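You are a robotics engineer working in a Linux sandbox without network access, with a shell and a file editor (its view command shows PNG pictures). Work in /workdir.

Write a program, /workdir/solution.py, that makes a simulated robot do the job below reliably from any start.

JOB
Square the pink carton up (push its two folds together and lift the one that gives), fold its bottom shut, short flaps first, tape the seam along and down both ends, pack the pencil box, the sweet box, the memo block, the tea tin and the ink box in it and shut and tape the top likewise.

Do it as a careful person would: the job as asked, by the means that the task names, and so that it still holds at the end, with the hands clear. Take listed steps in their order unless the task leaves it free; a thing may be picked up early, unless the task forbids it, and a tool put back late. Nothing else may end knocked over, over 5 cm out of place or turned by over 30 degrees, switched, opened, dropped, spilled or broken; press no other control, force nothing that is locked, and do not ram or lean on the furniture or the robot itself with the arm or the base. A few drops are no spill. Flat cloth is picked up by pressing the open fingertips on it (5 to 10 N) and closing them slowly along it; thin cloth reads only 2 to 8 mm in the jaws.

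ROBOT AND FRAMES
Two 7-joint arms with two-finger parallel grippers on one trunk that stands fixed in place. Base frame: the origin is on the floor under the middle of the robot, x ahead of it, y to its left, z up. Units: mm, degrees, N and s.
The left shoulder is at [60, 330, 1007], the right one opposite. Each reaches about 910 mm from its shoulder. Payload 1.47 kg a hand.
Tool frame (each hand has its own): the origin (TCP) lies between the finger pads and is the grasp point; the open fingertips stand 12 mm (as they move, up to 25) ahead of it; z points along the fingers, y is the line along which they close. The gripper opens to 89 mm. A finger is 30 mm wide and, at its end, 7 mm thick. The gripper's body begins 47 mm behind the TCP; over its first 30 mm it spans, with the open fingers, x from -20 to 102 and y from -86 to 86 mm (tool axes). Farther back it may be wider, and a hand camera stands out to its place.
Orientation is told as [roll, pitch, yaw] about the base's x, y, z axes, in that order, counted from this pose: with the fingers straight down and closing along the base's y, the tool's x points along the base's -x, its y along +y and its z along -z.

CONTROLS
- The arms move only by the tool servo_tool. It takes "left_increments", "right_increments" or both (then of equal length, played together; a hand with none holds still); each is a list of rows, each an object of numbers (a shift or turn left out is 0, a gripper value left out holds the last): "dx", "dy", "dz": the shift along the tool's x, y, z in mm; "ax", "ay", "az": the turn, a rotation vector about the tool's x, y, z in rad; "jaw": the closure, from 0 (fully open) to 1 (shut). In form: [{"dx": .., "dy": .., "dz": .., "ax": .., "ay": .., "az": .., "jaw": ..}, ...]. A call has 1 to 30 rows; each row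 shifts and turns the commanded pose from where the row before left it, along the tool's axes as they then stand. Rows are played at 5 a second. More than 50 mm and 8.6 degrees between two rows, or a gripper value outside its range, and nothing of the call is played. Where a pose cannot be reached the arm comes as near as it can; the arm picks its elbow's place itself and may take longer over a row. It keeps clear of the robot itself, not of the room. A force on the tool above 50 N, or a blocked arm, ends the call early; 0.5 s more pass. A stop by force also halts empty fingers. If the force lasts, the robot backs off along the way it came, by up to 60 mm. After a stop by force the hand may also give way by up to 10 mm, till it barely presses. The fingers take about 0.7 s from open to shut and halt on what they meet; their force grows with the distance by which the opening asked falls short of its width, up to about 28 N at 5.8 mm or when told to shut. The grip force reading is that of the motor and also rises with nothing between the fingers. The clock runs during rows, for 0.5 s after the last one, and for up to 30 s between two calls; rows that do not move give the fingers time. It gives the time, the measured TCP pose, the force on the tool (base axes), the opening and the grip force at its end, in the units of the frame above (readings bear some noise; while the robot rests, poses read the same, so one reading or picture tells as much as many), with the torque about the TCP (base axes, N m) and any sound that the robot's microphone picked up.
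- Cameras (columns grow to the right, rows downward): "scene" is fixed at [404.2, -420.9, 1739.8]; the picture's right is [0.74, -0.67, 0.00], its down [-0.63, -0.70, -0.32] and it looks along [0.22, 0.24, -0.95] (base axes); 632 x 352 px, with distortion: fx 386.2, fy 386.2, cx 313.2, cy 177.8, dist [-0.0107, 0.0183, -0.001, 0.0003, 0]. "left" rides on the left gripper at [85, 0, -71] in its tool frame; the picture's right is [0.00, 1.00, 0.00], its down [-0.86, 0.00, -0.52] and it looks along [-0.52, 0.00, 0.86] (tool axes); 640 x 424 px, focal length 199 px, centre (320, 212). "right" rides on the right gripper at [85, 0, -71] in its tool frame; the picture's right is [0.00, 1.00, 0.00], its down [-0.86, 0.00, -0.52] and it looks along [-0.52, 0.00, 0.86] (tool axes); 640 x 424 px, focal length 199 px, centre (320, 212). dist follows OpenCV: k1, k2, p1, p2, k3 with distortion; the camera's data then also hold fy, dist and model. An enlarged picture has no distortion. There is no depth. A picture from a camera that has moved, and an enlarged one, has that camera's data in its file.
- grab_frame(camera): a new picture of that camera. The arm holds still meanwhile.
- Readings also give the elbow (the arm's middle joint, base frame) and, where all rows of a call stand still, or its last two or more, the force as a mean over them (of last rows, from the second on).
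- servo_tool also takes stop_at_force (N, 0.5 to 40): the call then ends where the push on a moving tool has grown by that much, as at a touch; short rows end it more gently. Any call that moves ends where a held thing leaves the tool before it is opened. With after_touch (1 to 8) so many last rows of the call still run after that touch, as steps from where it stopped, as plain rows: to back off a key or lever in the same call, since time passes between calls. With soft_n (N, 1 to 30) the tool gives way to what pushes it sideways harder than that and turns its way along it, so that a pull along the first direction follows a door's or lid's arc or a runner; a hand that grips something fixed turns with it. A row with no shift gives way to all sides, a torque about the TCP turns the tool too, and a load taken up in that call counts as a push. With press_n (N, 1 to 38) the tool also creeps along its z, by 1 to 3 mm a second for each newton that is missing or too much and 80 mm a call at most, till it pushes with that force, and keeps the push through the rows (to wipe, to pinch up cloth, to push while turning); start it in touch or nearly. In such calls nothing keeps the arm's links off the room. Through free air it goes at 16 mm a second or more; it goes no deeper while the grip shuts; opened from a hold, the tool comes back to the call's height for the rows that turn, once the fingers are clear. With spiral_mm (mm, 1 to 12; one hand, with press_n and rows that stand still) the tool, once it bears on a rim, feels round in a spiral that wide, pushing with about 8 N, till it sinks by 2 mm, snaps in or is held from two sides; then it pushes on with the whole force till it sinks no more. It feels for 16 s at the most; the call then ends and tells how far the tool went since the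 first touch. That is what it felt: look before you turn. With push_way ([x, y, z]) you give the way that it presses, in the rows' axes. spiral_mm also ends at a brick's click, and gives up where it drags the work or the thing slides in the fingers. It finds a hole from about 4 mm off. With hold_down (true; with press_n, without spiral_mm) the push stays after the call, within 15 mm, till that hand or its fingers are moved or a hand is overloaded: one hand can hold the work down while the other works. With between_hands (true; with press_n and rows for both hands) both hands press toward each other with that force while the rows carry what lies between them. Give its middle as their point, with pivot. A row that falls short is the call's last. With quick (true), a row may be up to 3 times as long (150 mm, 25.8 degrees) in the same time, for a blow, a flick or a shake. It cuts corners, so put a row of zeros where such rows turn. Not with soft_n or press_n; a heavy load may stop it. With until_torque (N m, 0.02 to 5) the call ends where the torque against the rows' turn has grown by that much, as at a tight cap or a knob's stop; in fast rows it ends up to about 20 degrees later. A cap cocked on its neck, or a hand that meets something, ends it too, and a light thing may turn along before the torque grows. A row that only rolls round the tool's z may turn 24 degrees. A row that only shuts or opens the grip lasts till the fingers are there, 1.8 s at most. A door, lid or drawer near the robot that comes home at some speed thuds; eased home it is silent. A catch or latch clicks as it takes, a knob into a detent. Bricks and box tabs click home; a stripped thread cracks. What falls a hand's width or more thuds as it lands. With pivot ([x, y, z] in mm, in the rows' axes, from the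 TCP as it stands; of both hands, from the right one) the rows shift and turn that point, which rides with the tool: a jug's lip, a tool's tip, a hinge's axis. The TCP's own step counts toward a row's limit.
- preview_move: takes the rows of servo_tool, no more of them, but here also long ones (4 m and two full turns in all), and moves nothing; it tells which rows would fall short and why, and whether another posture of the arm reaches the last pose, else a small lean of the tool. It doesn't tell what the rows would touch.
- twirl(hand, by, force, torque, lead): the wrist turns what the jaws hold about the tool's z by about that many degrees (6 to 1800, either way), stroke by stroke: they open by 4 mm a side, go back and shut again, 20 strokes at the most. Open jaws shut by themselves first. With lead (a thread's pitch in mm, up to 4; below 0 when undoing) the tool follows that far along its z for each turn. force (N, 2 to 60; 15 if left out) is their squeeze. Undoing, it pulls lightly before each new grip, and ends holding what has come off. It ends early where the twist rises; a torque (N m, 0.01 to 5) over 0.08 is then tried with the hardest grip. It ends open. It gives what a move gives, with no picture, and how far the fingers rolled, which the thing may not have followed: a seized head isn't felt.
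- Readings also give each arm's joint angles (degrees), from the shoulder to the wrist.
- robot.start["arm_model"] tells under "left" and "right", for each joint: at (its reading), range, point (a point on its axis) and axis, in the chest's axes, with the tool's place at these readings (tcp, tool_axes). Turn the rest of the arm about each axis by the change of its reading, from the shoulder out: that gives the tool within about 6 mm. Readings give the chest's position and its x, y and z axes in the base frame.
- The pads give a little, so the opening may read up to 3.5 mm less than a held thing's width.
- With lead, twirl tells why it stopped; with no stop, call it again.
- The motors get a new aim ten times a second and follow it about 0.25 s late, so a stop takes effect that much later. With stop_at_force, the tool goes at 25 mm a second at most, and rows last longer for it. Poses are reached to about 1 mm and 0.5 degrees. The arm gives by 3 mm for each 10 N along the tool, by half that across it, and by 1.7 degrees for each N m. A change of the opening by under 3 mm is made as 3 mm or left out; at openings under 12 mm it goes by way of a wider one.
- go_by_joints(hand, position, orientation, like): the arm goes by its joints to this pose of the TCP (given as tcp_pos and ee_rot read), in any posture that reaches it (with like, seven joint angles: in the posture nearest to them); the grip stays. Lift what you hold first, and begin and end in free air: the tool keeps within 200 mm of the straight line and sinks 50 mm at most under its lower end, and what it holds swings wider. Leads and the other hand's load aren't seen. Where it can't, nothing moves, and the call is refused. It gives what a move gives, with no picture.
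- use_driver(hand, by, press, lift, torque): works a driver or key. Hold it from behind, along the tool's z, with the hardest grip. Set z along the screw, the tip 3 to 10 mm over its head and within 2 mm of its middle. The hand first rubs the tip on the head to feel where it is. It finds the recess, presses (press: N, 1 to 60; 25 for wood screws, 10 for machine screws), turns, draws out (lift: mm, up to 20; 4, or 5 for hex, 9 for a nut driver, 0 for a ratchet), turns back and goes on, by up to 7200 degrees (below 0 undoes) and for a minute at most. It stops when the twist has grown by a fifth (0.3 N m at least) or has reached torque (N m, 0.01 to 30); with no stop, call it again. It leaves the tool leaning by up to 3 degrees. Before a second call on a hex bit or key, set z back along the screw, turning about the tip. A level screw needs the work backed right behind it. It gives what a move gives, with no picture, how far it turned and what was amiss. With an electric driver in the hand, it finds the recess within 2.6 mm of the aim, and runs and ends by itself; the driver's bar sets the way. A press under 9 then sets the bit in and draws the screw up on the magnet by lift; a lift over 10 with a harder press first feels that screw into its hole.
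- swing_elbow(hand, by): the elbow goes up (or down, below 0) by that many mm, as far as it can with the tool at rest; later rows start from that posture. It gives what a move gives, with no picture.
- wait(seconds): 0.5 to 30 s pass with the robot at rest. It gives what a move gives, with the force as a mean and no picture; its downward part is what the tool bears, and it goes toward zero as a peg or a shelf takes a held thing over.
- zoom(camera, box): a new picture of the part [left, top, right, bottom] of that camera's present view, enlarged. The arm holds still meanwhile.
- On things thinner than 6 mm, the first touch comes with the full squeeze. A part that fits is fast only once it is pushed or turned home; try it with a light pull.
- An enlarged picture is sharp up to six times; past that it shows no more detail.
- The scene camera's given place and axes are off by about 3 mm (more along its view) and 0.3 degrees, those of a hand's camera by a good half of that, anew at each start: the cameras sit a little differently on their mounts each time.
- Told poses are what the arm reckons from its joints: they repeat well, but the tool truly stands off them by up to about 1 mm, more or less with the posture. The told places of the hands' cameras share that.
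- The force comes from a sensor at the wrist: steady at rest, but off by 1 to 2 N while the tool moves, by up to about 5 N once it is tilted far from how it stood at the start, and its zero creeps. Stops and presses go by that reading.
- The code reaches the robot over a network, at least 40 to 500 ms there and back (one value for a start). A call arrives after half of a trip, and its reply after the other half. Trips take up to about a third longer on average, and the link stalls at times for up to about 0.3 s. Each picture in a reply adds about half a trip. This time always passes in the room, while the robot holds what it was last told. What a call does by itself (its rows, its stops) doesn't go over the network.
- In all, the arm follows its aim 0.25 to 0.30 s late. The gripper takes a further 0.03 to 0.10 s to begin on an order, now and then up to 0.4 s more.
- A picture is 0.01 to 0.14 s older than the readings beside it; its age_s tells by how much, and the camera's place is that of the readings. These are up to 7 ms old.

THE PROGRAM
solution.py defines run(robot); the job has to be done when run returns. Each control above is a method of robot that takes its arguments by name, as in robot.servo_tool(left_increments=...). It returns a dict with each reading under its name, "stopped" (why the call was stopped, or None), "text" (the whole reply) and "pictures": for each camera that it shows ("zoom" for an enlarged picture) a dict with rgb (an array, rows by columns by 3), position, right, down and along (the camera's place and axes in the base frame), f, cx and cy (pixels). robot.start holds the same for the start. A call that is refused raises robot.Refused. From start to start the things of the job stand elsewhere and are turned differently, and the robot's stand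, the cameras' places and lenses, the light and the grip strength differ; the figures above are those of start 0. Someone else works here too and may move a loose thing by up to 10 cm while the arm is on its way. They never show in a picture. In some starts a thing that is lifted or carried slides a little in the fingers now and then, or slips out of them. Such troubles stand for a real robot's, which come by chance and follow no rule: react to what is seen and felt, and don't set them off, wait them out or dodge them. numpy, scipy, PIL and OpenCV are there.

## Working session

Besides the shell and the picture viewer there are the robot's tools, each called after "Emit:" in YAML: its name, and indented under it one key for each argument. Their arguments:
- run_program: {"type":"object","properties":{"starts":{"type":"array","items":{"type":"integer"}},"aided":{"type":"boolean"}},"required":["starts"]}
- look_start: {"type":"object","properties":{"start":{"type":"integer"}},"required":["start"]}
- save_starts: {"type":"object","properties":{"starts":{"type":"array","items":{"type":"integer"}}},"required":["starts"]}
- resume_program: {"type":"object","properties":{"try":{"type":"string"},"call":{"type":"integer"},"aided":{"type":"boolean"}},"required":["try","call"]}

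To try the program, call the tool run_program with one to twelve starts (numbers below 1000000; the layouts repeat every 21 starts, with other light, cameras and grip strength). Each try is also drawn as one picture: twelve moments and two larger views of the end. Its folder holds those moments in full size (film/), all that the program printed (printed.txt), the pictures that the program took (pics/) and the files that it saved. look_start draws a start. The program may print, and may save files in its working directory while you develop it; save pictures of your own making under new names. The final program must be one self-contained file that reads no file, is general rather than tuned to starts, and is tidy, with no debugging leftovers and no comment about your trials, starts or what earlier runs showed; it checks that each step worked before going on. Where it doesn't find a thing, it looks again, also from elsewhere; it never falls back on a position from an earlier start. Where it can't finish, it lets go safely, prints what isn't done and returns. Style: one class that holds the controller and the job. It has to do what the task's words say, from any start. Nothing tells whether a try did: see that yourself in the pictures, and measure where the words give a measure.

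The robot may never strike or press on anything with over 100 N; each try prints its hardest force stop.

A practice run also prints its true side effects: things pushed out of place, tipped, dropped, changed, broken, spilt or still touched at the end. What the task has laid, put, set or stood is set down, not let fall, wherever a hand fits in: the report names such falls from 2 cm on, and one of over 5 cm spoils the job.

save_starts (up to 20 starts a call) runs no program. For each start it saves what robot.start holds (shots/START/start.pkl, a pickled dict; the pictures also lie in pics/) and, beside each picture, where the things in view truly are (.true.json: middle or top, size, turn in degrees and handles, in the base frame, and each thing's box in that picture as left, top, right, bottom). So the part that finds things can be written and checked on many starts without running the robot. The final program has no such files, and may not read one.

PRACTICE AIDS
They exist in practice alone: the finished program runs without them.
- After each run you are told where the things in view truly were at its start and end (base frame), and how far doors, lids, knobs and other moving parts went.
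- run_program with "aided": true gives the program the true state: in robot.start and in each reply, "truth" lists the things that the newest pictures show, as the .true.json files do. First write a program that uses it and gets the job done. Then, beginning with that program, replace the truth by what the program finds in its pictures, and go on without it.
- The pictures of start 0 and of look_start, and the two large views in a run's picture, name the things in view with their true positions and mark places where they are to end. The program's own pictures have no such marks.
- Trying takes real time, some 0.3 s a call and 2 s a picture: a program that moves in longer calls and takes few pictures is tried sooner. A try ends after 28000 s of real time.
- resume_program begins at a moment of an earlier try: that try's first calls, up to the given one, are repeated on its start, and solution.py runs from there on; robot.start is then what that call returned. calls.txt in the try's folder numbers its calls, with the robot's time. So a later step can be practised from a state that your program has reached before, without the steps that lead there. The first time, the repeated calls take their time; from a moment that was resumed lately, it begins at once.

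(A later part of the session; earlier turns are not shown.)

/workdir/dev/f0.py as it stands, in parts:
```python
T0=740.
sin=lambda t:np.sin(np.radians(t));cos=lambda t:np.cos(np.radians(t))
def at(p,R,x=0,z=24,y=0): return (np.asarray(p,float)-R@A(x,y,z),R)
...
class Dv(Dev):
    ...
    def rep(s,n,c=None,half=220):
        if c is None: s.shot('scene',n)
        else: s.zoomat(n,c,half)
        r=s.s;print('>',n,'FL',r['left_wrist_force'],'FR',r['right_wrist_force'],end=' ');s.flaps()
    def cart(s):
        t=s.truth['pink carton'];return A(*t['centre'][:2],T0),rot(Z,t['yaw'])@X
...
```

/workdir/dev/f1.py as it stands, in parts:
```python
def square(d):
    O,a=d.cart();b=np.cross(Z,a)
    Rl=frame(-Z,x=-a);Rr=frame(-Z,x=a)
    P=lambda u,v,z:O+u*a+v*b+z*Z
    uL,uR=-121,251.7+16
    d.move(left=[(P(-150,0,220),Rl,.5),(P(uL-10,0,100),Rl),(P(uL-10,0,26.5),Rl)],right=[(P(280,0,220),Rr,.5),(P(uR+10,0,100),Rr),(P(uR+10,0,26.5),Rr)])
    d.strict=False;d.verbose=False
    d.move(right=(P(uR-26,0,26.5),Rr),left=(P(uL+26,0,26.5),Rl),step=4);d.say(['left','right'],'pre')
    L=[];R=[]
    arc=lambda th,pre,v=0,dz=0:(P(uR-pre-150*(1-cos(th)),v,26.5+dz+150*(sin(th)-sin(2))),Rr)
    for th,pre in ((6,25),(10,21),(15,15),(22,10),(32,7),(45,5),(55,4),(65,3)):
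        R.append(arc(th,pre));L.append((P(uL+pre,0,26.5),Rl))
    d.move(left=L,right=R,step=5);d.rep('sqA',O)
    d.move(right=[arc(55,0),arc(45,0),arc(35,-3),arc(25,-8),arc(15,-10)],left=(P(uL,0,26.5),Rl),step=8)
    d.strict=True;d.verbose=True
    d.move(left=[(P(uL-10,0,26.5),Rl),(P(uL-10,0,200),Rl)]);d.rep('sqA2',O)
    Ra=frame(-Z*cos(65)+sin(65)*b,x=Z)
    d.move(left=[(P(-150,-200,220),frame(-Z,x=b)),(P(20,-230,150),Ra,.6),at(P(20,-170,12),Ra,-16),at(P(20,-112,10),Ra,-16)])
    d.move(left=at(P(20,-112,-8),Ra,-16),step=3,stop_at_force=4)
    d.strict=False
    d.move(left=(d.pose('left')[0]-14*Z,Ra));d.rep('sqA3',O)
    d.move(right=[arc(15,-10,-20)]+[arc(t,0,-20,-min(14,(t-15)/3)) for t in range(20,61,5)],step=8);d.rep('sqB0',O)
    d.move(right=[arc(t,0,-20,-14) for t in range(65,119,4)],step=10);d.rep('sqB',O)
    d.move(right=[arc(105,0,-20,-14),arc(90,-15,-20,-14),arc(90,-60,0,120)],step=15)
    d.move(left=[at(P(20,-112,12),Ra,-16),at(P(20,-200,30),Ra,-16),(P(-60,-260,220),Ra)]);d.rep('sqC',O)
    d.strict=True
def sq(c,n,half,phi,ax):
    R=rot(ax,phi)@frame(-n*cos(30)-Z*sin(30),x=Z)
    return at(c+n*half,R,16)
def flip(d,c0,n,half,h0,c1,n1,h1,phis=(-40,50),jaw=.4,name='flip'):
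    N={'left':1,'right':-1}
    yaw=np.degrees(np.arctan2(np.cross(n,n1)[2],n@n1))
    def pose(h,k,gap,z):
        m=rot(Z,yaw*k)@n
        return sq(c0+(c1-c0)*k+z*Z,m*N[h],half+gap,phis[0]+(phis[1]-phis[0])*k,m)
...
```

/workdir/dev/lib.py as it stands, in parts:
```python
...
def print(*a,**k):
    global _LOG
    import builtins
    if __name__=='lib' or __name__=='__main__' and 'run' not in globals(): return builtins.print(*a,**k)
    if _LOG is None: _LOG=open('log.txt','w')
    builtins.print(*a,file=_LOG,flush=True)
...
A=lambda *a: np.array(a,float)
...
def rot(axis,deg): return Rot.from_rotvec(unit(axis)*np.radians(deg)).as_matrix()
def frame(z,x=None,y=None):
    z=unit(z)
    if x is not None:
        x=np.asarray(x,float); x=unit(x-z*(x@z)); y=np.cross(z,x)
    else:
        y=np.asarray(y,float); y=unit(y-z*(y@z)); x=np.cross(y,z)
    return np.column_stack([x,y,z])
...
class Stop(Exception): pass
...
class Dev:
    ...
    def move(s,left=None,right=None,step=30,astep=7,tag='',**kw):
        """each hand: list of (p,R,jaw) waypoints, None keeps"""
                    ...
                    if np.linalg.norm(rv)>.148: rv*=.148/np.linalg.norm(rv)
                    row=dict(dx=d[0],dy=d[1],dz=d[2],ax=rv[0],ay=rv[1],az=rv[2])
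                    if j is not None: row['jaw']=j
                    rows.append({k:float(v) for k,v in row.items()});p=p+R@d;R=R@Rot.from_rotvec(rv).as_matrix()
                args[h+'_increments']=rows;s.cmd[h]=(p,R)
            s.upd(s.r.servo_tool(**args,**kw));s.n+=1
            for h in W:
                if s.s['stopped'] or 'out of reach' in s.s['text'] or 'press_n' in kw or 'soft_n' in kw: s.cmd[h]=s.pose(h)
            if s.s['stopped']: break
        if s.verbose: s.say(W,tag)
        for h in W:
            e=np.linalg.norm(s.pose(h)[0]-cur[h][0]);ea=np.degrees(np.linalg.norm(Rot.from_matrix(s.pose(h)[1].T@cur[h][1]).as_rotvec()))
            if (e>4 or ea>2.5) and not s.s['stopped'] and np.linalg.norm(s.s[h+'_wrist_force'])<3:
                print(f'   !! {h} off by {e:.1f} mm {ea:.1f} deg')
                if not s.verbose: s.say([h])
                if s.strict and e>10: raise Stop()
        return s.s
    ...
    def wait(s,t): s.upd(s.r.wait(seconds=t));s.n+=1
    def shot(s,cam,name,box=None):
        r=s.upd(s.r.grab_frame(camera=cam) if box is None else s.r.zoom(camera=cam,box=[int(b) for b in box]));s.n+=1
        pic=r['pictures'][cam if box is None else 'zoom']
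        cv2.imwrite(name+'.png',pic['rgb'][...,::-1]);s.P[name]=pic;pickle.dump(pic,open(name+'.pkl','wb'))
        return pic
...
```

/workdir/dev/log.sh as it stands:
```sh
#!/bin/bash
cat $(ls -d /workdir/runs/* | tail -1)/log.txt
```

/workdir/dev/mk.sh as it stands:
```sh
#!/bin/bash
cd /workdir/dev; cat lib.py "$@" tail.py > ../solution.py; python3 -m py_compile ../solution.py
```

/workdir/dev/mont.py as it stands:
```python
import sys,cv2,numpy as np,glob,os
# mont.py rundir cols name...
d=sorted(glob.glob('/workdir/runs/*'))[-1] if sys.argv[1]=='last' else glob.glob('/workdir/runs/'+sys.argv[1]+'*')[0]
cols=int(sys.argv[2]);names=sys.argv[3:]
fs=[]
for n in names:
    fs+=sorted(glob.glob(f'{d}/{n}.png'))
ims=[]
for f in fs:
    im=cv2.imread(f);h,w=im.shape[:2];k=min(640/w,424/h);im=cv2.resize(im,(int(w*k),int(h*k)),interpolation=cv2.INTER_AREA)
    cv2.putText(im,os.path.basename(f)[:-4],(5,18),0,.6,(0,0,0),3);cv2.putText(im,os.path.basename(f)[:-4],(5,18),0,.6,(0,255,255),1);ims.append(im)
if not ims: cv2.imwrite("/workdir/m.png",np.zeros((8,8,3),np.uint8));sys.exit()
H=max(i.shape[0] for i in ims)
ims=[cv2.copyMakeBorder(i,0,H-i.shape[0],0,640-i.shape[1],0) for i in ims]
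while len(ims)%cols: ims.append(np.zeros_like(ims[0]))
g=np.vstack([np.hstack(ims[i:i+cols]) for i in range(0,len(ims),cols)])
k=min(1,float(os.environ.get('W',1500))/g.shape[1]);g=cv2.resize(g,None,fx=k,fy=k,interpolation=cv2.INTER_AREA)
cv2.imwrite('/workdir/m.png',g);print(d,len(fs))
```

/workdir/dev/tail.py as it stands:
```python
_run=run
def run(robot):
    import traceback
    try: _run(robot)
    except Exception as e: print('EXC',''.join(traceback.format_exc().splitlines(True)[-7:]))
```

View /workdir/m.png

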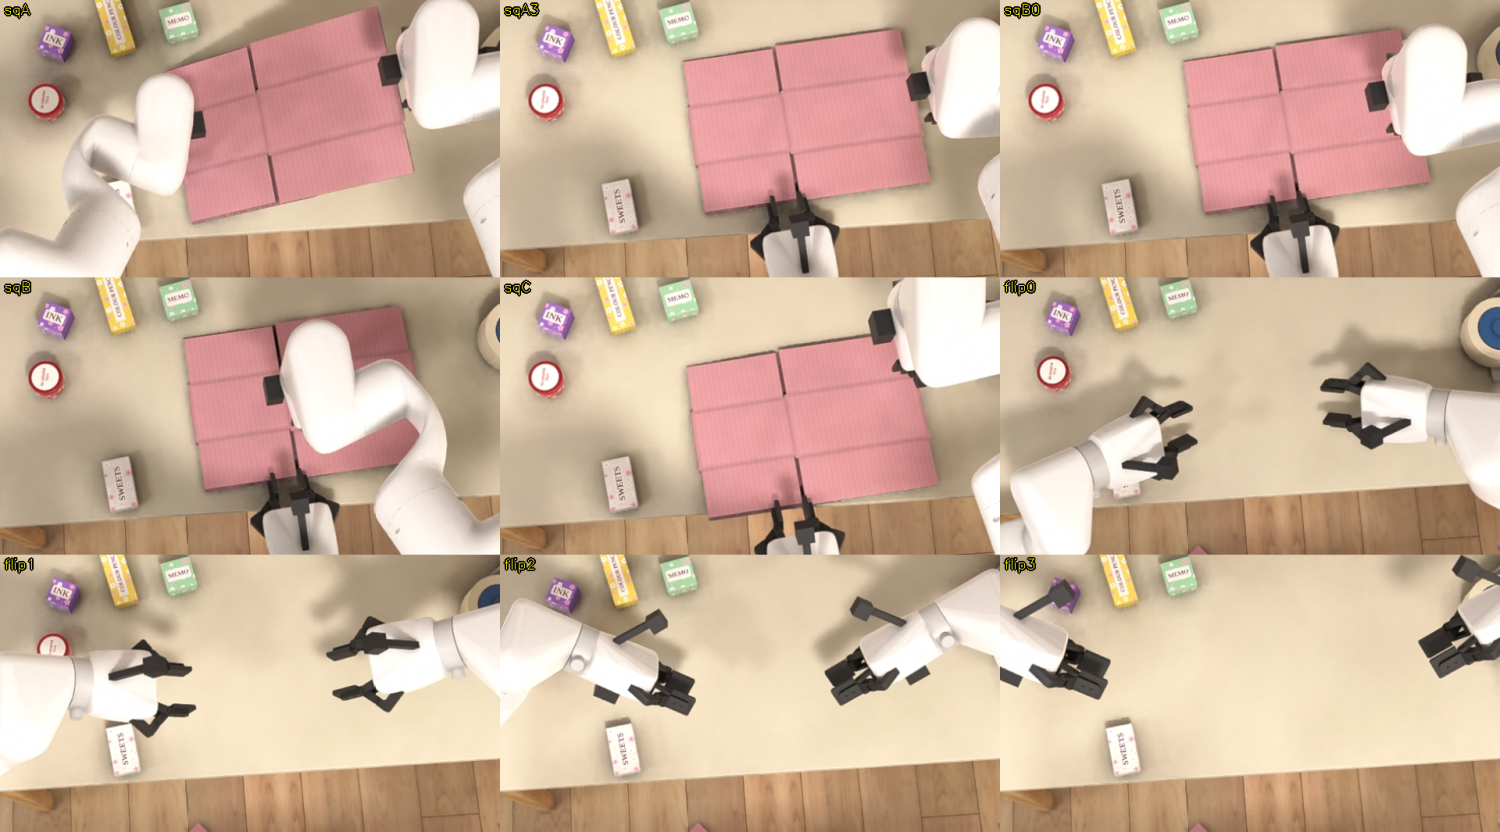

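```bash
cd /workdir && cat > dev/e11.py <<'EOF'
def run(robot):
    d=Dv(robot);d.verbose=False;d.strict=False
    O=A(630,-36,T0);a=rot(Z,-84)@X;b=np.cross(Z,a)
    P=lambda u,v,z:O+u*a+v*b+z*Z
    def L(u,z,lean): return at(P(-105-u,0,z),frame(-Z*cos(lean)+a*sin(lean),x=-a),-16)
    def R(u,z,lean): return at(P(251.7+u,0,z),frame(-Z*cos(lean)-a*sin(lean),x=a),-16)
    for zl,ll,zr,lr in ((3.5,0,3.5,0),(3.5,0,1.5,0),(1.5,0,3.5,0),(1.5,0,1.5,0),(2.5,3,1.5,-5),(2.5,3,8,0),(2.5,3,6,8),(1,-5,1.5,0)):
        d.move(left=L(8,zl,ll),right=R(8,zr,lr),step=4)
        d.move(left=L(-8,zl,ll),right=R(-8,zr,lr),step=4)
        out=[]
        for pre in (8,14,20,26,31):
            d.move(left=L(-pre,zl,ll),right=R(-pre,zr+5,lr),step=3)
            d.shot('right','x');t=d.truth['pink carton back wall']['now']
            out.append(f"{d.s['left_wrist_force'][1]:.0f}N/{d.s['left_wrist_force'][2]:.0f}:{180-t:.1f} z{d.pose('left')[0][2]-764:.1f},{d.pose('right')[0][2]-764:.1f}")
            if t<176.6: break
        print(zl,ll,zr,lr,' | '.join(out))
        d.move(left=L(-6,zl,ll),right=R(-6,zr,lr),step=4)
        d.move(left=L(8,zl,ll),right=R(8,zr,lr),step=4);d.shot('right','x');print('   rest',180-d.truth['pink carton back wall']['now'],d.truth['pink carton']['centre'])
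EOF
dev/mk.sh f0.py e11.py
```

```text
(no output)
```

Emit:
resume_program:
  try: "022_start2"
  call: 4
  aided: true

```text
start 2: the program ran to its end; ended at 123 s after 96 calls; force stops 0; side effects: none; picture: runs/023_start2/film.png
truly, at the start (base frame, mm): pink carton middle [630.0, -36.0, 742.0], turned -84.0 degrees; pencil box middle [842.0, 185.0, 751.0], turned 14.0 degrees; pink carton inside top [586.0, -41.0, 818.0], turned -84.0 degrees; sweet box middle [531.0, 186.0, 753.0], turned 8.0 degrees; memo block middle [824.0, 79.0, 755.0], turned -78.0 degrees; tea tin middle [704.0, 294.0, 759.0], turned -9.0 degrees; ink box middle [801.0, 277.0, 760.0], turned -114.0 degrees; pink carton back bottom flap middle [558.0, -195.0, 751.0], turned to 0.0 degrees (shut 90.0, open 0.0); pink carton front bottom flap middle [542.0, -46.0, 742.0], turned to 0.0 degrees (shut 90.0, open 0.0); pink carton left bottom flap middle [543.0, -16.0, 748.0], turned to 0.0 degrees (shut 90.0, open 0.0); pink carton back wall middle [647.0, -185.0, 751.0], turned to 178.0 degrees (shut 90.0, open 0.0); pink carton left wall middle [627.0, -6.0, 748.0], turned to 2.0 degrees (shut 90.0, open 0.0); pink carton back top flap middle [735.0, -176.0, 751.0], turned to 0.0 degrees (shut 90.0, open 0.0); pink carton left top flap middle [711.0, 3.0, 748.0], turned to 0.0 degrees (shut 90.0, open 0.0); pink carton front top flap middle [719.0, -27.0, 742.0], turned to 0.0 degrees (shut 90.0, open 0.0)
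truly, at the end (base frame, mm): pink carton middle [630.0, -34.0, 742.0], turned -84.0 degrees; pencil box middle [842.0, 185.0, 751.0], turned 14.0 degrees; pink carton inside top [586.0, -39.0, 818.0], turned -84.0 degrees; sweet box middle [531.0, 186.0, 753.0], turned 8.0 degrees; memo block middle [824.0, 79.0, 755.0], turned -78.0 degrees; tea tin middle [704.0, 294.0, 759.0], turned -9.0 degrees; ink box middle [801.0, 277.0, 760.0], turned -114.0 degrees; pink carton left wall middle [627.0, -4.0, 748.0], turned to 2.0 degrees (shut 90.0, open 0.0); pink carton right wall middle [650.0, -214.0, 744.0], turned to 2.0 degrees (shut 90.0, open 0.0); pink carton back wall middle [647.0, -183.0, 751.0], turned to 178.0 degrees (shut 90.0, open 0.0); pink carton left bottom flap middle [542.0, -14.0, 748.0], turned to 0.0 degrees (shut 90.0, open 0.0); pink carton left top flap middle [711.0, 5.0, 748.0], turned to 0.0 degrees (shut 90.0, open 0.0); pink carton right bottom flap middle [566.0, -223.0, 744.0], turned to -0.0 degrees (shut 90.0, open 0.0); pink carton right top flap middle [734.0, -204.0, 744.0], turned to -0.0 degrees (shut 90.0, open 0.0); pink carton back bottom flap middle [558.0, -193.0, 751.0], turned to 0.0 degrees (shut 90.0, open 0.0); pink carton front bottom flap middle [542.0, -44.0, 742.0], turned to 0.0 degrees (shut 90.0, open 0.0)
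truly, parts that move: pink carton back bottom flap turns from 90 (shut) to 0 (open) degrees: 0 at the start, 0 to 0 on the way, 0 at the end; pink carton front bottom flap turns from 90 (shut) to 0 (open) degrees: 0 at the start, 0 to 0 on the way, 0 at the end; pink carton left bottom flap turns from 90 (shut) to 0 (open) degrees: 0 at the start, 0 to 0 on the way, 0 at the end; pink carton back wall turns from 90 (shut) to 0 (open) degrees: 178 at the start, 175.5 to 178 on the way, 178 at the end; pink carton left wall turns from 90 (shut) to 0 (open) degrees: 2 at the start, 2 to 4.5 on the way, 2 at the end; pink carton back top flap turns from 90 (shut) to 0 (open) degrees: 0 at the start, 0 to 0 on the way, 0 at the end; pink carton left top flap turns from 90 (shut) to 0 (open) degrees: 0 at the start, 0 to 0 on the way, 0 at the end; pink carton front top flap turns from 90 (shut) to 0 (open) degrees: 0 at the start, 0 to 0 on the way, 0 at the end
```

```bash
cd /workdir && dev/log.sh | grep -v '!!' | grep -v '^#' | cut -c1-200
```

```text
3.5 0 3.5 0 9N/3:2.0 z2.7,8.5 | 16N/5:2.0 z2.7,8.7 | 22N/6:2.0 z2.8,9.4 | 29N/9:4.2 z2.5,9.8
   rest 2.0 [630.0, -34.0, 742.0]
3.5 0 1.5 0 10N/3:2.0 z2.6,6.3 | 17N/5:2.0 z2.7,7.4 | 23N/7:2.0 z2.7,7.9 | 30N/9:2.0 z2.5,8.0 | 35N/11:4.4 z2.7,8.7
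   rest 2.0 [630.0, -34.0, 742.0]
1.5 0 3.5 0 9N/2:2.0 z0.6,8.8 | 16N/3:2.0 z0.6,8.9 | 22N/5:3.9 z0.7,9.5
   rest 2.0 [630.0, -34.0, 742.0]
1.5 0 1.5 0 10N/3:2.0 z1.2,6.9 | 17N/5:2.0 z1.1,7.3 | 22N/6:2.0 z1.3,7.9 | 29N/9:4.3 z1.1,8.6
   rest 2.0 [630.0, -35.0, 742.0]
2.5 3 1.5 -5 10N/2:2.0 z0.8,7.9 | 17N/6:2.0 z0.7,8.6 | 24N/7:4.5 z0.8,8.8
   rest 2.0 [630.0, -34.0, 742.0]
2.5 3 8 0 11N/3:2.0 z0.9,13.2 | 17N/5:3.9 z0.8,14.3
   rest 2.0 [631.0, -34.0, 742.0]
2.5 3 6 8 10N/2:2.0 z0.9,8.8 | 17N/5:2.0 z0.9,9.9 | 23N/7:4.4 z0.7,11.1
   rest 2.0 [631.0, -34.0, 742.0]
1 -5 1.5 0 10N/3:2.0 z1.4,6.9 | 16N/5:2.0 z1.6,7.4 | 22N/7:2.0 z1.3,8.2 | 29N/8:4.3 z1.3,8.6
   rest 2.0 [630.0, -34.0, 742.0]
```

```bash
cd /workdir
python3 - <<'EOF'
s=open('/workdir/dev/lib.py').read()
s=s.replace("""            if s.s['stopped']: break
""","""            if s.s['stopped'] and 'held thing left' in s.s['stopped'] and not getattr(s,'holding',False):
                import re
                k=a+int(re.search(r'row (\\d+)',s.s['stopped']).group(1))-1;print('   (held-thing stop, resuming)')
                return s.move(**{h:traj[h][k:] for h in W},step=step*1.5,astep=min(8.4,astep*1.2),tag=tag,**kw)
            if s.s['stopped']: break
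""")
open('/workdir/dev/lib.py','w').write(s)
s=open('/workdir/dev/f1.py').read()
new='''def square(d):
    O,a=d.cart();b=np.cross(Z,a)
    Rl=frame(-Z*cos(2)+a*sin(2),x=-a);Rr=frame(-Z,x=a)
    P=lambda u,v,z:O+u*a+v*b+z*Z
    L=lambda pre,z:at(P(-105+pre,0,z),Rl,-16)
    arc=lambda th,pre,v=0,dz=0:at(P(251.7-pre-150*(1-cos(th)),v,zr+dz+150*(sin(th)-sin(2))),Rr,-16)
    zr=0
    d.move(left=[(P(-150,0,220),Rl,.5),L(-10,70),L(-10,8)],right=[(P(280,0,220),Rr,.5),arc(2,-10,0,70),arc(2,-10,0,8)])
    d.move(left=L(-10,-6),step=1.5,stop_at_force=2);zl=d.pose('left')[0][2]-L(0,0)[0][2]+.8
    d.move(right=arc(2,-10,0,-6),step=1.5,stop_at_force=2);zr=d.pose('right')[0][2]-arc(2,0)[0][2]+7.5;print(zl,zr)
    d.strict=False;d.verbose=False
    Ls=[L(-8,zl),L(8,zl),L(12,zl)];Rs=[arc(2,-8),arc(2,8),arc(4,12)]
    for th,pre in ((4,26),(7,25),(10,22),(15,16),(22,11),(32,8)):
        Rs.append(arc(th,pre,0,-max(0,th-15)/4));Ls.append(L(pre,zl))
    d.move(left=Ls,right=Rs,step=4);d.rep('sqA0',O)
    if d.s['left_wrist_force'][1]>14: raise Stop()
    d.move(left=[L(5,zl),L(4,zl),L(3,zl)],right=[arc(45,5,0,-7),arc(55,4,0,-10),arc(65,3,0,-12)],step=6);d.rep('sqA',O)
    d.move(right=[arc(55,0,0,-12),arc(45,0,0,-12),arc(35,-3,0,-12),arc(25,-8,0,-12),arc(18,-10,0,-12)],left=L(0,zl),step=8)
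    d.strict=True;d.verbose=True
    d.move(left=[L(-10,zl+2),L(-10,180)]);d.rep('sqA2',O)
    Ra=frame(-Z*cos(65)+sin(65)*b,x=Z)
    d.move(left=[(P(-150,-200,220),frame(-Z,x=b)),(P(20,-230,150),Ra,.6),at(P(20,-170,12),Ra,-16),at(P(20,-112,10),Ra,-16)])
    d.move(left=at(P(20,-112,-8),Ra,-16),step=3,stop_at_force=4)
    d.strict=False
    d.move(left=(d.pose('left')[0]-14*Z,Ra));d.rep('sqA3',O)
    d.move(right=[arc(18,-10,-20,-12)]+[arc(t,0,-20,-18) for t in range(20,61,5)],step=8);d.rep('sqB0',O)
    d.move(right=[arc(t,0,-20,-18) for t in range(65,119,4)],step=10);d.rep('sqB',O)
    d.move(right=[arc(105,0,-20,-18),arc(90,-15,-20,-18),arc(90,-60,0,120)],step=15)
    d.move(left=[at(P(20,-112,12),Ra,-16),at(P(20,-200,30),Ra,-16),(P(-60,-260,220),Ra)]);d.rep('sqC',O)
    d.strict=True
    if not 80<d.truth['pink carton left wall']['now']<125: raise Stop()
'''
s=new+s[s.index('def sq(c'):]
open('/workdir/dev/f1.py','w').write(s)
EOF
dev/mk.sh f0.py f1.py
```

```text
(no output)
```

Emit:
run_program:
  starts: [2]
  aided: true

```text
start 2: the program ran to its end; ended at 70 s after 25 calls; force stops 0; side effects: none; picture: runs/024_start2/film.png
truly, at the start (base frame, mm): pink carton middle [630.0, -36.0, 742.0], turned -84.0 degrees; pencil box middle [842.0, 185.0, 751.0], turned 14.0 degrees; pink carton inside top [586.0, -41.0, 818.0], turned -84.0 degrees; sweet box middle [531.0, 186.0, 753.0], turned 8.0 degrees; memo block middle [824.0, 79.0, 755.0], turned -78.0 degrees; tea tin middle [704.0, 294.0, 759.0], turned -9.0 degrees; ink box middle [801.0, 277.0, 760.0], turned -114.0 degrees; pink carton back bottom flap middle [558.0, -195.0, 751.0], turned to 0.0 degrees (shut 90.0, open 0.0); pink carton front bottom flap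 middle [542.0, -46.0, 742.0], turned to 0.0 degrees (shut 90.0, open 0.0); pink carton left bottom flap middle [543.0, -16.0, 748.0], turned to 0.0 degrees (shut 90.0, open 0.0); pink carton back wall middle [647.0, -185.0, 751.0], turned to 178.0 degrees (shut 90.0, open 0.0); pink carton left wall middle [627.0, -6.0, 748.0], turned to 2.0 degrees (shut 90.0, open 0.0); pink carton back top flap middle [735.0, -176.0, 751.0], turned to 0.0 degrees (shut 90.0, open 0.0); pink carton left top flap middle [711.0, 3.0, 748.0], turned to 0.0 degrees (shut 90.0, open 0.0); pink carton front top flap middle [719.0, -27.0, 742.0], turned to 0.0 degrees (shut 90.0, open 0.0)
truly, at the end (base frame, mm): pink carton middle [647.0, -35.0, 742.0], turned -90.0 degrees; pencil box middle [842.0, 185.0, 751.0], turned 14.0 degrees; pink carton inside top [603.0, -35.0, 819.0], turned -90.0 degrees; sweet box middle [531.0, 186.0, 753.0], turned 8.0 degrees; memo block middle [824.0, 79.0, 755.0], turned -78.0 degrees; tea tin middle [704.0, 294.0, 759.0], turned -9.0 degrees; ink box middle [801.0, 277.0, 760.0], turned -114.0 degrees; pink carton back wall middle [647.0, -102.0, 879.0], turned to 116.8 degrees (shut 90.0, open 0.0); pink carton back top flap middle [736.0, -102.0, 879.0], turned to 0.0 degrees (shut 90.0, open 0.0); pink carton back bottom flap middle [559.0, -102.0, 879.0], turned to 0.0 degrees (shut 90.0, open 0.0); pink carton right wall middle [648.0, -175.0, 810.0], turned to 63.2 degrees (shut 90.0, open 0.0); pink carton right top flap middle [732.0, -175.0, 810.0], turned to -0.0 degrees (shut 90.0, open 0.0); pink carton right bottom flap middle [563.0, -175.0, 810.0], turned to -0.0 degrees (shut 90.0, open 0.0); pink carton left bottom flap middle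 [562.0, 38.0, 812.0], turned to -0.2 degrees (shut 90.0, open 0.0); pink carton front bottom flap middle [559.0, -35.0, 742.0], turned to -0.0 degrees (shut 90.0, open 0.0); pink carton left wall middle [647.0, 38.0, 812.0], turned to 63.2 degrees (shut 90.0, open 0.0)
truly, parts that move: pink carton back bottom flap turns from 90 (shut) to 0 (open) degrees: 0 at the start, 0 to 0 on the way, 0 at the end; pink carton front bottom flap turns from 90 (shut) to 0 (open) degrees: 0 at the start, -0.1 to 1.5 on the way, -0 at the end; pink carton left bottom flap turns from 90 (shut) to 0 (open) degrees: 0 at the start, -0.2 to 0 on the way, -0.2 at the end; pink carton back wall turns from 90 (shut) to 0 (open) degrees: 178 at the start, 57.1 to 178 on the way, 116.8 at the end; pink carton left wall turns from 90 (shut) to 0 (open) degrees: 2 at the start, 2 to 63.6 on the way, 63.2 at the end; pink carton back top flap turns from 90 (shut) to 0 (open) degrees: 0 at the start, 0 to 0 on the way, 0 at the end; pink carton left top flap turns from 90 (shut) to 0 (open) degrees: 0 at the start, 0 to 0 on the way, 0 at the end; pink carton front top flap turns from 90 (shut) to 0 (open) degrees: 0 at the start, 0 to 0 on the way, 0 at the end
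```

```bash
cd /workdir && dev/log.sh | cut -c1-200 | sed 's/ T=\[[^]]*\]//; s/backB=0 //; s/[a-z]*T=0 //g'; python3 dev/mont.py last 3 sqA sqA3 sqB0 sqB sqC 'flip?'
```

```text
  plan left q [  8 -17  -7 125  -2  71  91] margin 55 sing 71 err 0
#1 joints t=2.3 l p=[450.3 329.8 1019.5] rpy=[-0.2 -0.1 -90.0] F=[0.2 0.0 0.0] w=88.8 q=6,-16,-6,125,-1,71,91 
  plan right q [  2 -16 -11 124  -3  71  82] margin 56 sing 71 err 0
#2 joints t=8.0 r p=[450.3 -399.8 1020.1] rpy=[0.0 0.2 90.0] F=[-0.2 -0.1 0.2] w=88.8 q=2,-16,-11,124,-3,71,82 
> look FL [0.0, 0.0, 0.1] FR [-0.2, -0.1, 0.2]
 backwall=178 frontB=0 leftB=0 leftwall=2 {'centre': [630.0, -36.0, 742.0], 'yaw': -84.0, 'tilt': 0}
#4  t=13.1 l p=[616.7 95.5 771.8] rpy=[0.2 -1.7 -84.1] F=[0.2 0.2 0.0] w=44.1 q=19,39,3,95,0,44,118 
#4  t=13.1 r p=[658.4 -311.1 772.2] rpy=[0.1 -0.3 95.8] F=[-0.3 0.1 -0.3] w=44.1 q=6,38,-5,95,5,46,82 
#5  t=15.5 l p=[616.6 95.7 763.9] rpy=[0.2 -1.7 -84.0] F=[0.0 0.0 0.4] w=44.1 q=19,39,3,95,0,43,118 stopped in row 8 (left hand): the force on th
#6  t=17.9 r p=[658.4 -311.0 764.9] rpy=[0.1 -0.3 95.8] F=[-0.5 0.1 0.8] w=44.1 q=6,39,-5,95,5,45,82 stopped in row 8 (right hand): the force on t
1.2730120987817373 8.399999999999977
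> sqA0 FL [-0.3, 10.0, 1.9] FR [1.2, -10.4, 3.8]
 backwall=148 frontB=0 leftB=0 leftwall=32 rightB=0 {'centre': [634.0, -36.0, 742.0], 'yaw': -84.0, 'tilt': 0}
> sqA FL [-0.3, 6.4, -0.8] FR [-1.9, -9.5, 14.1]
 backwall=116 frontB=0 leftB=0 leftwall=64 rightB=0 rightwall=64 {'centre': [633.0, -35.0, 742.0], 'yaw': -84.0, 'tilt': 0}
#13  t=37.4 l p=[616.4 94.5 942.7] rpy=[0.1 -2.1 -84.0] F=[-0.1 -0.1 -0.5] w=44.1 q=20,26,2,86,0,66,118 
> sqA2 FL [-0.1, -0.1, -0.5] FR [0.1, 0.1, -0.1]
 backwall=161 frontB=0 leftB=0 leftwall=19 rightB=0 rightwall=19 {'centre': [631.0, -36.0, 742.0], 'yaw': -84.0, 'tilt': 0}
#15  t=44.8 l p=[504.8 -70.0 773.8] rpy=[-0.2 64.9 -174.1] F=[0.1 0.5 -1.1] w=35.9 q=33,42,27,114,-110,69,145 
#16  t=46.5 l p=[505.9 -70.4 767.3] rpy=[0.0 65.0 -173.9] F=[0.6 0.5 -0.2] w=35.9 q=33,43,26,113,-111,69,146 stopped in row 5 (left hand): the force on th
#17  t=48.5 l p=[507.0 -72.6 765.8] rpy=[2.2 66.2 -171.7] F=[-4.2 3.1 19.1] w=35.7 q=34,44,26,112,-111,71,147 
> sqA3 FL [-4.2, 3.1, 19.1] FR [-0.3, 0.2, 0.0]
 backwall=161 frontB=0 leftB=0 leftwall=19 rightB=0 rightwall=19 {'centre': [647.0, -35.0, 742.0], 'yaw': -90.0, 'tilt': 0}
#19  t=54.0 r p=[630.5 -231.6 880.4] rpy=[-0.1 0.0 95.8] F=[0.6 -2.7 1.0] w=44.1 q=15,25,-6,97,3,56,91 
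> sqB0 FL [-3.8, 2.6, 18.8] FR [0.6, -2.7, 1.0]
 backwall=118 frontB=0 leftB=0 leftwall=62 rightB=0 rightwall=62 {'centre': [647.0, -35.0, 742.0], 'yaw': -90.0, 'tilt': 0}
#21  t=61.0 r p=[614.7 -88.2 883.0] rpy=[0.1 0.0 96.0] F=[0.4 -1.2 0.4] w=44.1 q=25,30,-3,89,1,60,106 
> sqB FL [-3.9, 2.6, 18.9] FR [0.4, -1.2, 0.4]
 backwall=57 frontB=1 leftB=0 leftwall=62 rightB=0 rightwall=123 {'centre': [647.0, -35.0, 743.0], 'yaw': -90.0, 'tilt': 1}
#23  t=65.9 r p=[647.6 -213.4 1037.4] rpy=[0.1 0.0 96.1] F=[0.1 0.0 0.0] w=44.1 q=15,25,-6,71,2,83,93 
#24  t=69.1 l p=[365.2 -2.6 959.9] rpy=[-0.3 65.0 -174.5] F=[0.4 0.3 -0.8] w=35.3 q=31,-8,38,142,-77,59,130 
> sqC FL [0.4, 0.3, -0.8] FR [-0.1, 0.1, -0.1]
 backwall=117 frontB=0 leftB=0 leftwall=63 rightB=0 rightwall=63 {'centre': [647.0, -35.0, 742.0], 'yaw': -90.0, 'tilt': 0}
EXC   File "solution.py", line 256, in run
    square(d)
    ~~~~~~^^^
  File "solution.py", line 232, in square
    if not 80<d.truth['pink carton left wall']['now']<125: raise Stop()
                                                           ^^^^^^^^^^^^
<run_path>.Stop

/workdir/runs/024_start2 5
```

View /workdir/m.png

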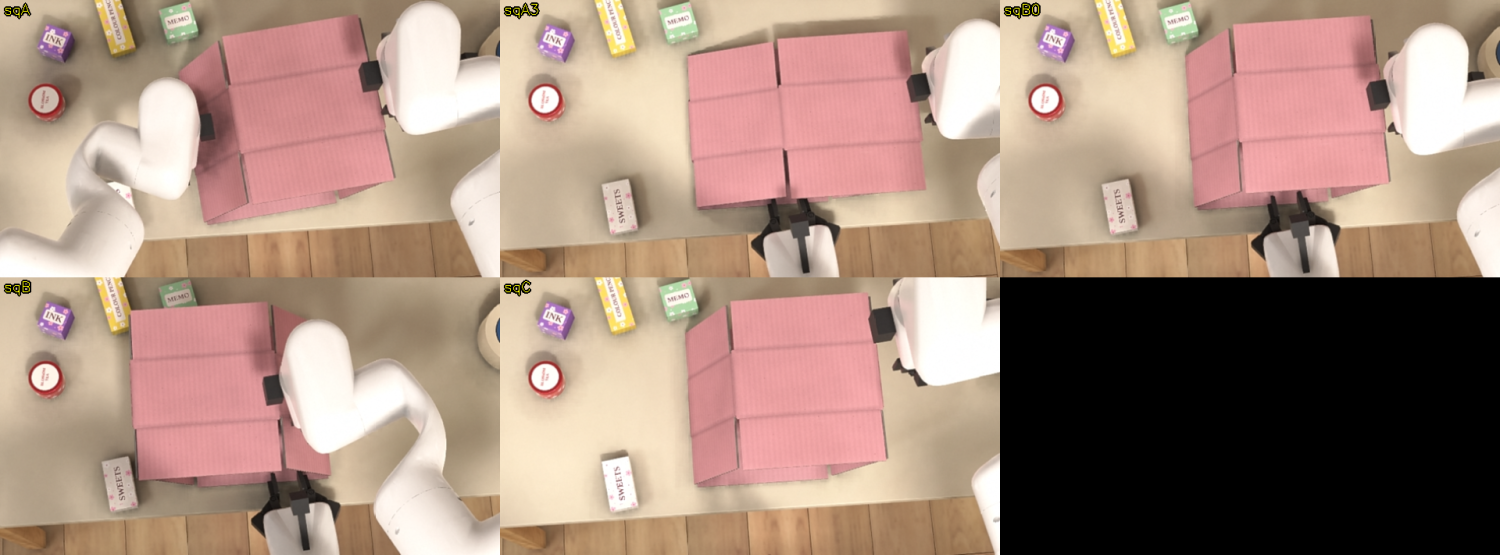

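```bash
cd /workdir
python3 - <<'EOF'
s=open('/workdir/dev/f1.py').read()
a=s.index("    Ls=[L(-8,zl)");b=s.index("    Ra=frame")
s=s[:a]+'''    Ls=[L(-8,zl),L(8,zl),L(12,zl)];Rs=[arc(2,-8),arc(2,8),arc(4,12)]
    for th,pre in ((4,26),(7,25),(10,22),(15,16),(22,11),(32,8)):
        Rs.append(arc(th,pre,0,-max(0,th-15)/6));Ls.append(L(pre,zl))
    d.move(left=Ls,right=Rs,step=4);d.rep('sqA0',O)
    if d.s['left_wrist_force'][1]>14: raise Stop()
    LL=lambda pre,lean:at(P(-105+pre,0,zl+32*(sin(lean)-sin(2))),frame(-Z*cos(lean)+a*sin(lean),x=-a),-16)
    d.move(left=[L(5,zl),L(4,zl),LL(3,10),LL(3,18),LL(3,24)],right=[arc(45,4,0,-4),arc(55,3,0,-5),arc(66,2,0,-6),arc(77,2,0,-7),arc(87,2,0,-7)],step=6);d.rep('sqA',O)
    d.move(right=[arc(77,0,0,-7),arc(66,0,0,-7),arc(55,0,0,-6),arc(45,0,0,-6),arc(35,-3,0,-6),arc(25,-8,0,-6),arc(20,-12,0,-6)],left=[LL(2,18),LL(2,10),L(2,zl),L(0,zl)],step=8)
    d.strict=True;d.verbose=True
    d.move(left=[L(-10,zl+2),L(-10,180)]);d.rep('sqA2',O)
    O,a=d.cart();b=np.cross(Z,a)
'''+s[b:]
a=s.index("    d.move(right=[arc(18");b=s.index("    d.move(left=[at(P(20,-112,12)")
s=s[:a]+'''    ov=lambda t,back=0:at(P(105+back+133*cos(t),-20,1.5+133*sin(t)),Rr,-16)
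    d.move(right=[arc(20,-12,-20,-18)]+[arc(t,0,-20,-21) for t in range(20,86,5)]+[ov(t) for t in range(95,136,5)],step=10);d.rep('sqB',O)
    d.wait(8);d.rep('sqB1',O)
    d.move(right=[ov(t) for t in range(130,89,-10)]+[arc(t,-3,-20,-21) for t in (80,70,60)]+[arc(60,-30,0,120)],step=15)
'''+s[b:]
s=s.replace("if not 80<","if not 60<")
open('/workdir/dev/f1.py','w').write(s)
EOF
cat > dev/log.sh <<'EOF'
#!/bin/bash
cat $(ls -d /workdir/runs/* | tail -1)/log.txt | sed 's/ T=\[[^]]*\]//; s/[a-z]*[TB]=-\?0 //g; s/stopped in row/STOP/' | cut -c1-${1:-190}
EOF
dev/mk.sh f0.py f1.py
```

```text
(no output)
```

Emit:
resume_program:
  try: "024_start2"
  call: 1
  aided: true

```text
start 2: the program ran to its end; ended at 118 s after 40 calls; force stops 0; side effects: none; picture: runs/025_start2/film.png
truly, at the start (base frame, mm): pink carton middle [630.0, -36.0, 742.0], turned -84.0 degrees; pencil box middle [842.0, 185.0, 751.0], turned 14.0 degrees; pink carton inside top [586.0, -41.0, 818.0], turned -84.0 degrees; sweet box middle [531.0, 186.0, 753.0], turned 8.0 degrees; memo block middle [824.0, 79.0, 755.0], turned -78.0 degrees; tea tin middle [704.0, 294.0, 759.0], turned -9.0 degrees; ink box middle [801.0, 277.0, 760.0], turned -114.0 degrees; pink carton back bottom flap middle [558.0, -195.0, 751.0], turned to 0.0 degrees (shut 90.0, open 0.0); pink carton front bottom flap middle [542.0, -46.0, 742.0], turned to 0.0 degrees (shut 90.0, open 0.0); pink carton left bottom flap middle [543.0, -16.0, 748.0], turned to 0.0 degrees (shut 90.0, open 0.0); pink carton back wall middle [647.0, -185.0, 751.0], turned to 178.0 degrees (shut 90.0, open 0.0); pink carton left wall middle [627.0, -6.0, 748.0], turned to 2.0 degrees (shut 90.0, open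 0.0); pink carton back top flap middle [735.0, -176.0, 751.0], turned to 0.0 degrees (shut 90.0, open 0.0); pink carton left top flap middle [711.0, 3.0, 748.0], turned to 0.0 degrees (shut 90.0, open 0.0); pink carton front top flap middle [719.0, -27.0, 742.0], turned to 0.0 degrees (shut 90.0, open 0.0)
truly, at the end (base frame, mm): pink carton middle [528.0, -40.0, 866.0], turned -90.0 degrees; pencil box middle [842.0, 185.0, 751.0], turned 14.0 degrees; pink carton inside top [605.0, -41.0, 911.0], turned -90.0 degrees; sweet box middle [531.0, 186.0, 753.0], turned 8.0 degrees; memo block middle [824.0, 79.0, 755.0], turned -78.0 degrees; tea tin middle [704.0, 294.0, 759.0], turned -9.0 degrees; ink box middle [801.0, 277.0, 760.0], turned -114.0 degrees; pink carton right bottom flap middle [605.0, -147.0, 951.0], turned to 0.0 degrees (shut 90.0, open 0.0); pink carton left bottom flap middle [606.0, 67.0, 951.0], turned to -0.0 degrees (shut 90.0, open 0.0); pink carton right wall middle [605.0, -147.0, 866.0], turned to 90.3 degrees (shut 90.0, open 0.0); pink carton left wall middle [606.0, 66.0, 866.0], turned to 90.3 degrees (shut 90.0, open 0.0); pink carton front bottom flap middle [528.0, -40.0, 955.0], turned to 0.0 degrees (shut 90.0, open 0.0); pink carton back bottom flap middle [682.0, -40.0, 955.0], turned to 0.0 degrees (shut 90.0, open 0.0); pink carton right top flap middle [605.0, -147.0, 782.0], turned to -0.0 degrees (shut 90.0, open 0.0); pink carton left top flap middle [606.0, 66.0, 782.0], turned to 0.0 degrees (shut 90.0, open 0.0); pink carton back wall middle [682.0, -40.0, 866.0], turned to 89.7 degrees (shut 90.0, open 0.0)
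truly, parts that move: pink carton back bottom flap turns from 90 (shut) to 0 (open) degrees: 0 at the start, 0 to 0 on the way, 0 at the end; pink carton front bottom flap turns from 90 (shut) to 0 (open) degrees: 0 at the start, 0 to 0.3 on the way, 0 at the end; pink carton left bottom flap turns from 90 (shut) to 0 (open) degrees: 0 at the start, 0 to 0 on the way, -0 at the end; pink carton back wall turns from 90 (shut) to 0 (open) degrees: 178 at the start, 45 to 178 on the way, 89.7 at the end; pink carton left wall turns from 90 (shut) to 0 (open) degrees: 2 at the start, 2 to 135 on the way, 90.3 at the end; pink carton back top flap turns from 90 (shut) to 0 (open) degrees: 0 at the start, 0 to 0 on the way, 0 at the end; pink carton left top flap turns from 90 (shut) to 0 (open) degrees: 0 at the start, 0 to 0 on the way, 0 at the end; pink carton front top flap turns from 90 (shut) to 0 (open) degrees: 0 at the start, 0 to 1.6 on the way, 1.6 at the end
```

```bash
cd /workdir && dev/log.sh | tail -n +10; python3 dev/mont.py last 3 sqA sqA3 sqB sqC 'flip?'
```

```text
#6  t=18.6 r p=[658.2 -311.2 765.0] rpy=[0.3 0.0 96.0] F=[-0.2 -0.2 -0.1] w=44.1 q=6,39,-5,95,5,45,82 STOP 7 (right hand): the force on t
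1.2730120987817373 8.5
> sqA0 FL [0.2, 8.8, 1.7] FR [0.9, -10.1, 3.6]
 backwall=148 leftwall=32 {'centre': [633.0, -36.0, 742.0], 'yaw': -84.0, 'tilt': 0}
> sqA FL [0.8, 4.3, -1.0] FR [-0.7, -2.2, 10.5]
 backwall=88 leftwall=92 rightwall=92 {'centre': [632.0, -35.0, 748.0], 'yaw': -84.0, 'tilt': 3}
#14  t=42.8 l p=[616.3 95.6 942.9] rpy=[-0.1 -2.0 -84.0] F=[-0.2 0.1 0.1] w=44.1 q=21,26,1,85,1,67,117 
> sqA2 FL [-0.2, 0.1, 0.1] FR [-0.1, 0.2, 0.0]
 backwall=157 leftwall=23 rightwall=23 {'centre': [631.0, -36.0, 742.0], 'yaw': -84.0, 'tilt': 0}
#16  t=50.2 l p=[507.4 -69.4 774.6] rpy=[0.1 65.0 -173.9] F=[0.1 0.5 -0.9] w=35.9 q=33,42,26,113,-110,69,145 
#17  t=52.0 l p=[507.3 -68.8 767.1] rpy=[0.0 65.0 -174.0] F=[0.4 0.6 -0.5] w=35.9 q=33,43,26,113,-111,69,146 STOP 5 (left hand): the force on th
#18  t=53.9 l p=[509.9 -71.8 766.0] rpy=[0.5 66.2 -173.4] F=[-1.3 2.6 18.2] w=35.9 q=34,44,26,112,-111,70,146 
> sqA3 FL [-1.3, 2.6, 18.2] FR [-0.3, 0.2, 0.1]
 backwall=156 leftwall=24 rightwall=23 {'centre': [634.0, -37.0, 742.0], 'yaw': -85.0, 'tilt': 0}
#21  t=66.2 r p=[614.6 -68.8 862.0] rpy=[-0.3 0.3 95.7] F=[-3.0 -7.0 6.8] w=44.7 q=27,33,-3,88,1,58,108 
> sqB FL [-1.3, 1.8, 17.8] FR [-3.0, -7.0, 6.8]
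 backwall=45 leftwall=135 rightwall=135 {'centre': [634.0, -37.0, 742.0], 'yaw': -85.0, 'tilt': 0}
> sqB1 FL [-1.2, 1.9, 18.1] FR [-2.2, -6.6, 6.4]
 backwall=45 leftwall=135 rightwall=135 {'centre': [634.0, -36.0, 742.0], 'yaw': -85.0, 'tilt': 0}
#25  t=81.8 r p=[653.7 -257.4 1015.8] rpy=[-0.2 0.1 96.0] F=[-0.3 0.2 0.0] w=44.1 q=13,25,-8,76,3,78,89 
#26  t=85.0 l p=[365.8 -3.5 960.2] rpy=[0.0 65.2 -174.0] F=[0.2 0.4 -0.8] w=35.3 q=32,-7,38,142,-77,59,130 
> sqC FL [0.2, 0.4, -0.8] FR [-0.3, 0.1, -0.1]
 backwall=88 leftwall=92 rightwall=92 {'centre': [633.0, -36.0, 742.0], 'yaw': -85.0, 'tilt': 0}
  plan left q [ -79   61   90  128    2   19 -119] margin 38 sing 0 err 0
#28 joints t=91.8 l p=[613.0 207.3 999.1] rpy=[-59.0 41.6 47.1] F=[0.0 1.1 0.5] w=35.3 q=-80,62,90,128,0,19,-117 
  plan right q [ -74   68   85  104   -2   46 -125] margin 35 sing 23 err 0
#29 joints t=97.5 r p=[655.4 -278.6 998.6] rpy=[59.5 41.5 -36.7] F=[-0.8 0.0 -0.1] w=44.1 q=-74,69,86,104,-3,46,-124 
#30  t=99.9 l p=[618.7 146.0 812.0] rpy=[-59.1 41.7 46.9] F=[0.4 1.5 0.6] w=53.1 q=-62,80,69,125,-8,1,-130 
#30  t=99.9 r p=[649.3 -218.9 812.4] rpy=[59.4 41.7 -36.8] F=[-0.7 -0.2 0.5] w=52.7 q=-65,82,70,109,-8,30,-136 
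#31  t=103.2 l p=[625.6 98.0 813.3] rpy=[-59.0 41.5 47.4] F=[-1.5 11.0 1.9] w=54.0 q=-53,80,68,123,-8,-4,-127 
#31  t=103.2 r p=[648.3 -172.4 812.7] rpy=[59.2 41.4 -37.6] F=[-0.2 -9.8 0.9] w=53.5 q=-61,82,70,111,-8,23,-134 
> flip0 FL [-1.5, 11.0, 1.9] FR [-0.2, -9.8, 0.9]
 backwall=91 leftwall=89 rightwall=89 {'centre': [636.0, -36.0, 742.0], 'yaw': -85.0, 'tilt': 0}
#33  t=107.7 l p=[613.5 96.7 898.6] rpy=[9.3 59.7 101.0] F=[-0.5 10.1 0.6] w=54.0 q=-49,57,69,108,12,38,-90 
#33  t=107.7 r p=[623.9 -173.8 899.2] rpy=[-9.9 59.4 -96.6] F=[0.2 -9.4 -0.8] w=53.5 q=-54,61,69,99,5,54,-91 
> flip1 FL [-0.5, 10.1, 0.6] FR [0.2, -9.4, -0.8]
 backwall=90 leftwall=90 rightwall=90 {'centre': [568.0, -40.0, 849.0], 'yaw': -88.0, 'tilt': 45}
#35  t=112.1 l p=[602.6 95.2 865.5] rpy=[67.1 34.3 143.2] F=[-0.9 12.8 5.2] w=54.4 q=-33,67,56,80,17,73,-59 
#35  t=112.1 r p=[600.9 -175.3 866.9] rpy=[-67.6 33.9 -143.5] F=[0.1 -11.4 4.8] w=54.4 q=-41,68,56,78,13,81,-60 
> flip2 FL [-0.9, 12.8, 5.2] FR [0.1, -11.4, 4.8]
 backwall=90 leftwall=90 rightwall=90 {'centre': [531.0, -40.0, 866.0], 'yaw': -90.0, 'tilt': 90}
   (held-thing stop, resuming)
#38  t=115.0 l p=[598.5 102.4 864.4] rpy=[67.3 33.7 142.9] F=[-0.7 0.3 1.1] w=53.1 q=-34,67,56,81,17,74,-59 
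#38  t=115.0 r p=[598.2 -181.6 864.2] rpy=[-67.5 33.7 -143.1] F=[-0.3 -0.3 -0.3] w=53.1 q=-41,68,56,78,13,82,-60 
#39  t=117.5 l p=[598.3 204.5 1018.6] rpy=[67.2 33.7 142.9] F=[-0.7 0.5 1.1] w=53.1 q=-44,55,60,74,21,93,-51 
#39  t=117.5 r p=[598.7 -284.7 1018.9] rpy=[-67.2 33.7 -143.1] F=[-0.6 0.0 -0.9] w=53.1 q=-47,59,60,65,17,103,-52 
> flip3 FL [-0.7, 0.5, 1.1] FR [-0.6, 0.0, -0.9]
 backwall=90 frontT=2 leftwall=90 rightwall=90 {'centre': [528.0, -40.0, 866.0], 'yaw': -90.0, 'tilt': 90}
/workdir/runs/025_start2 8
```

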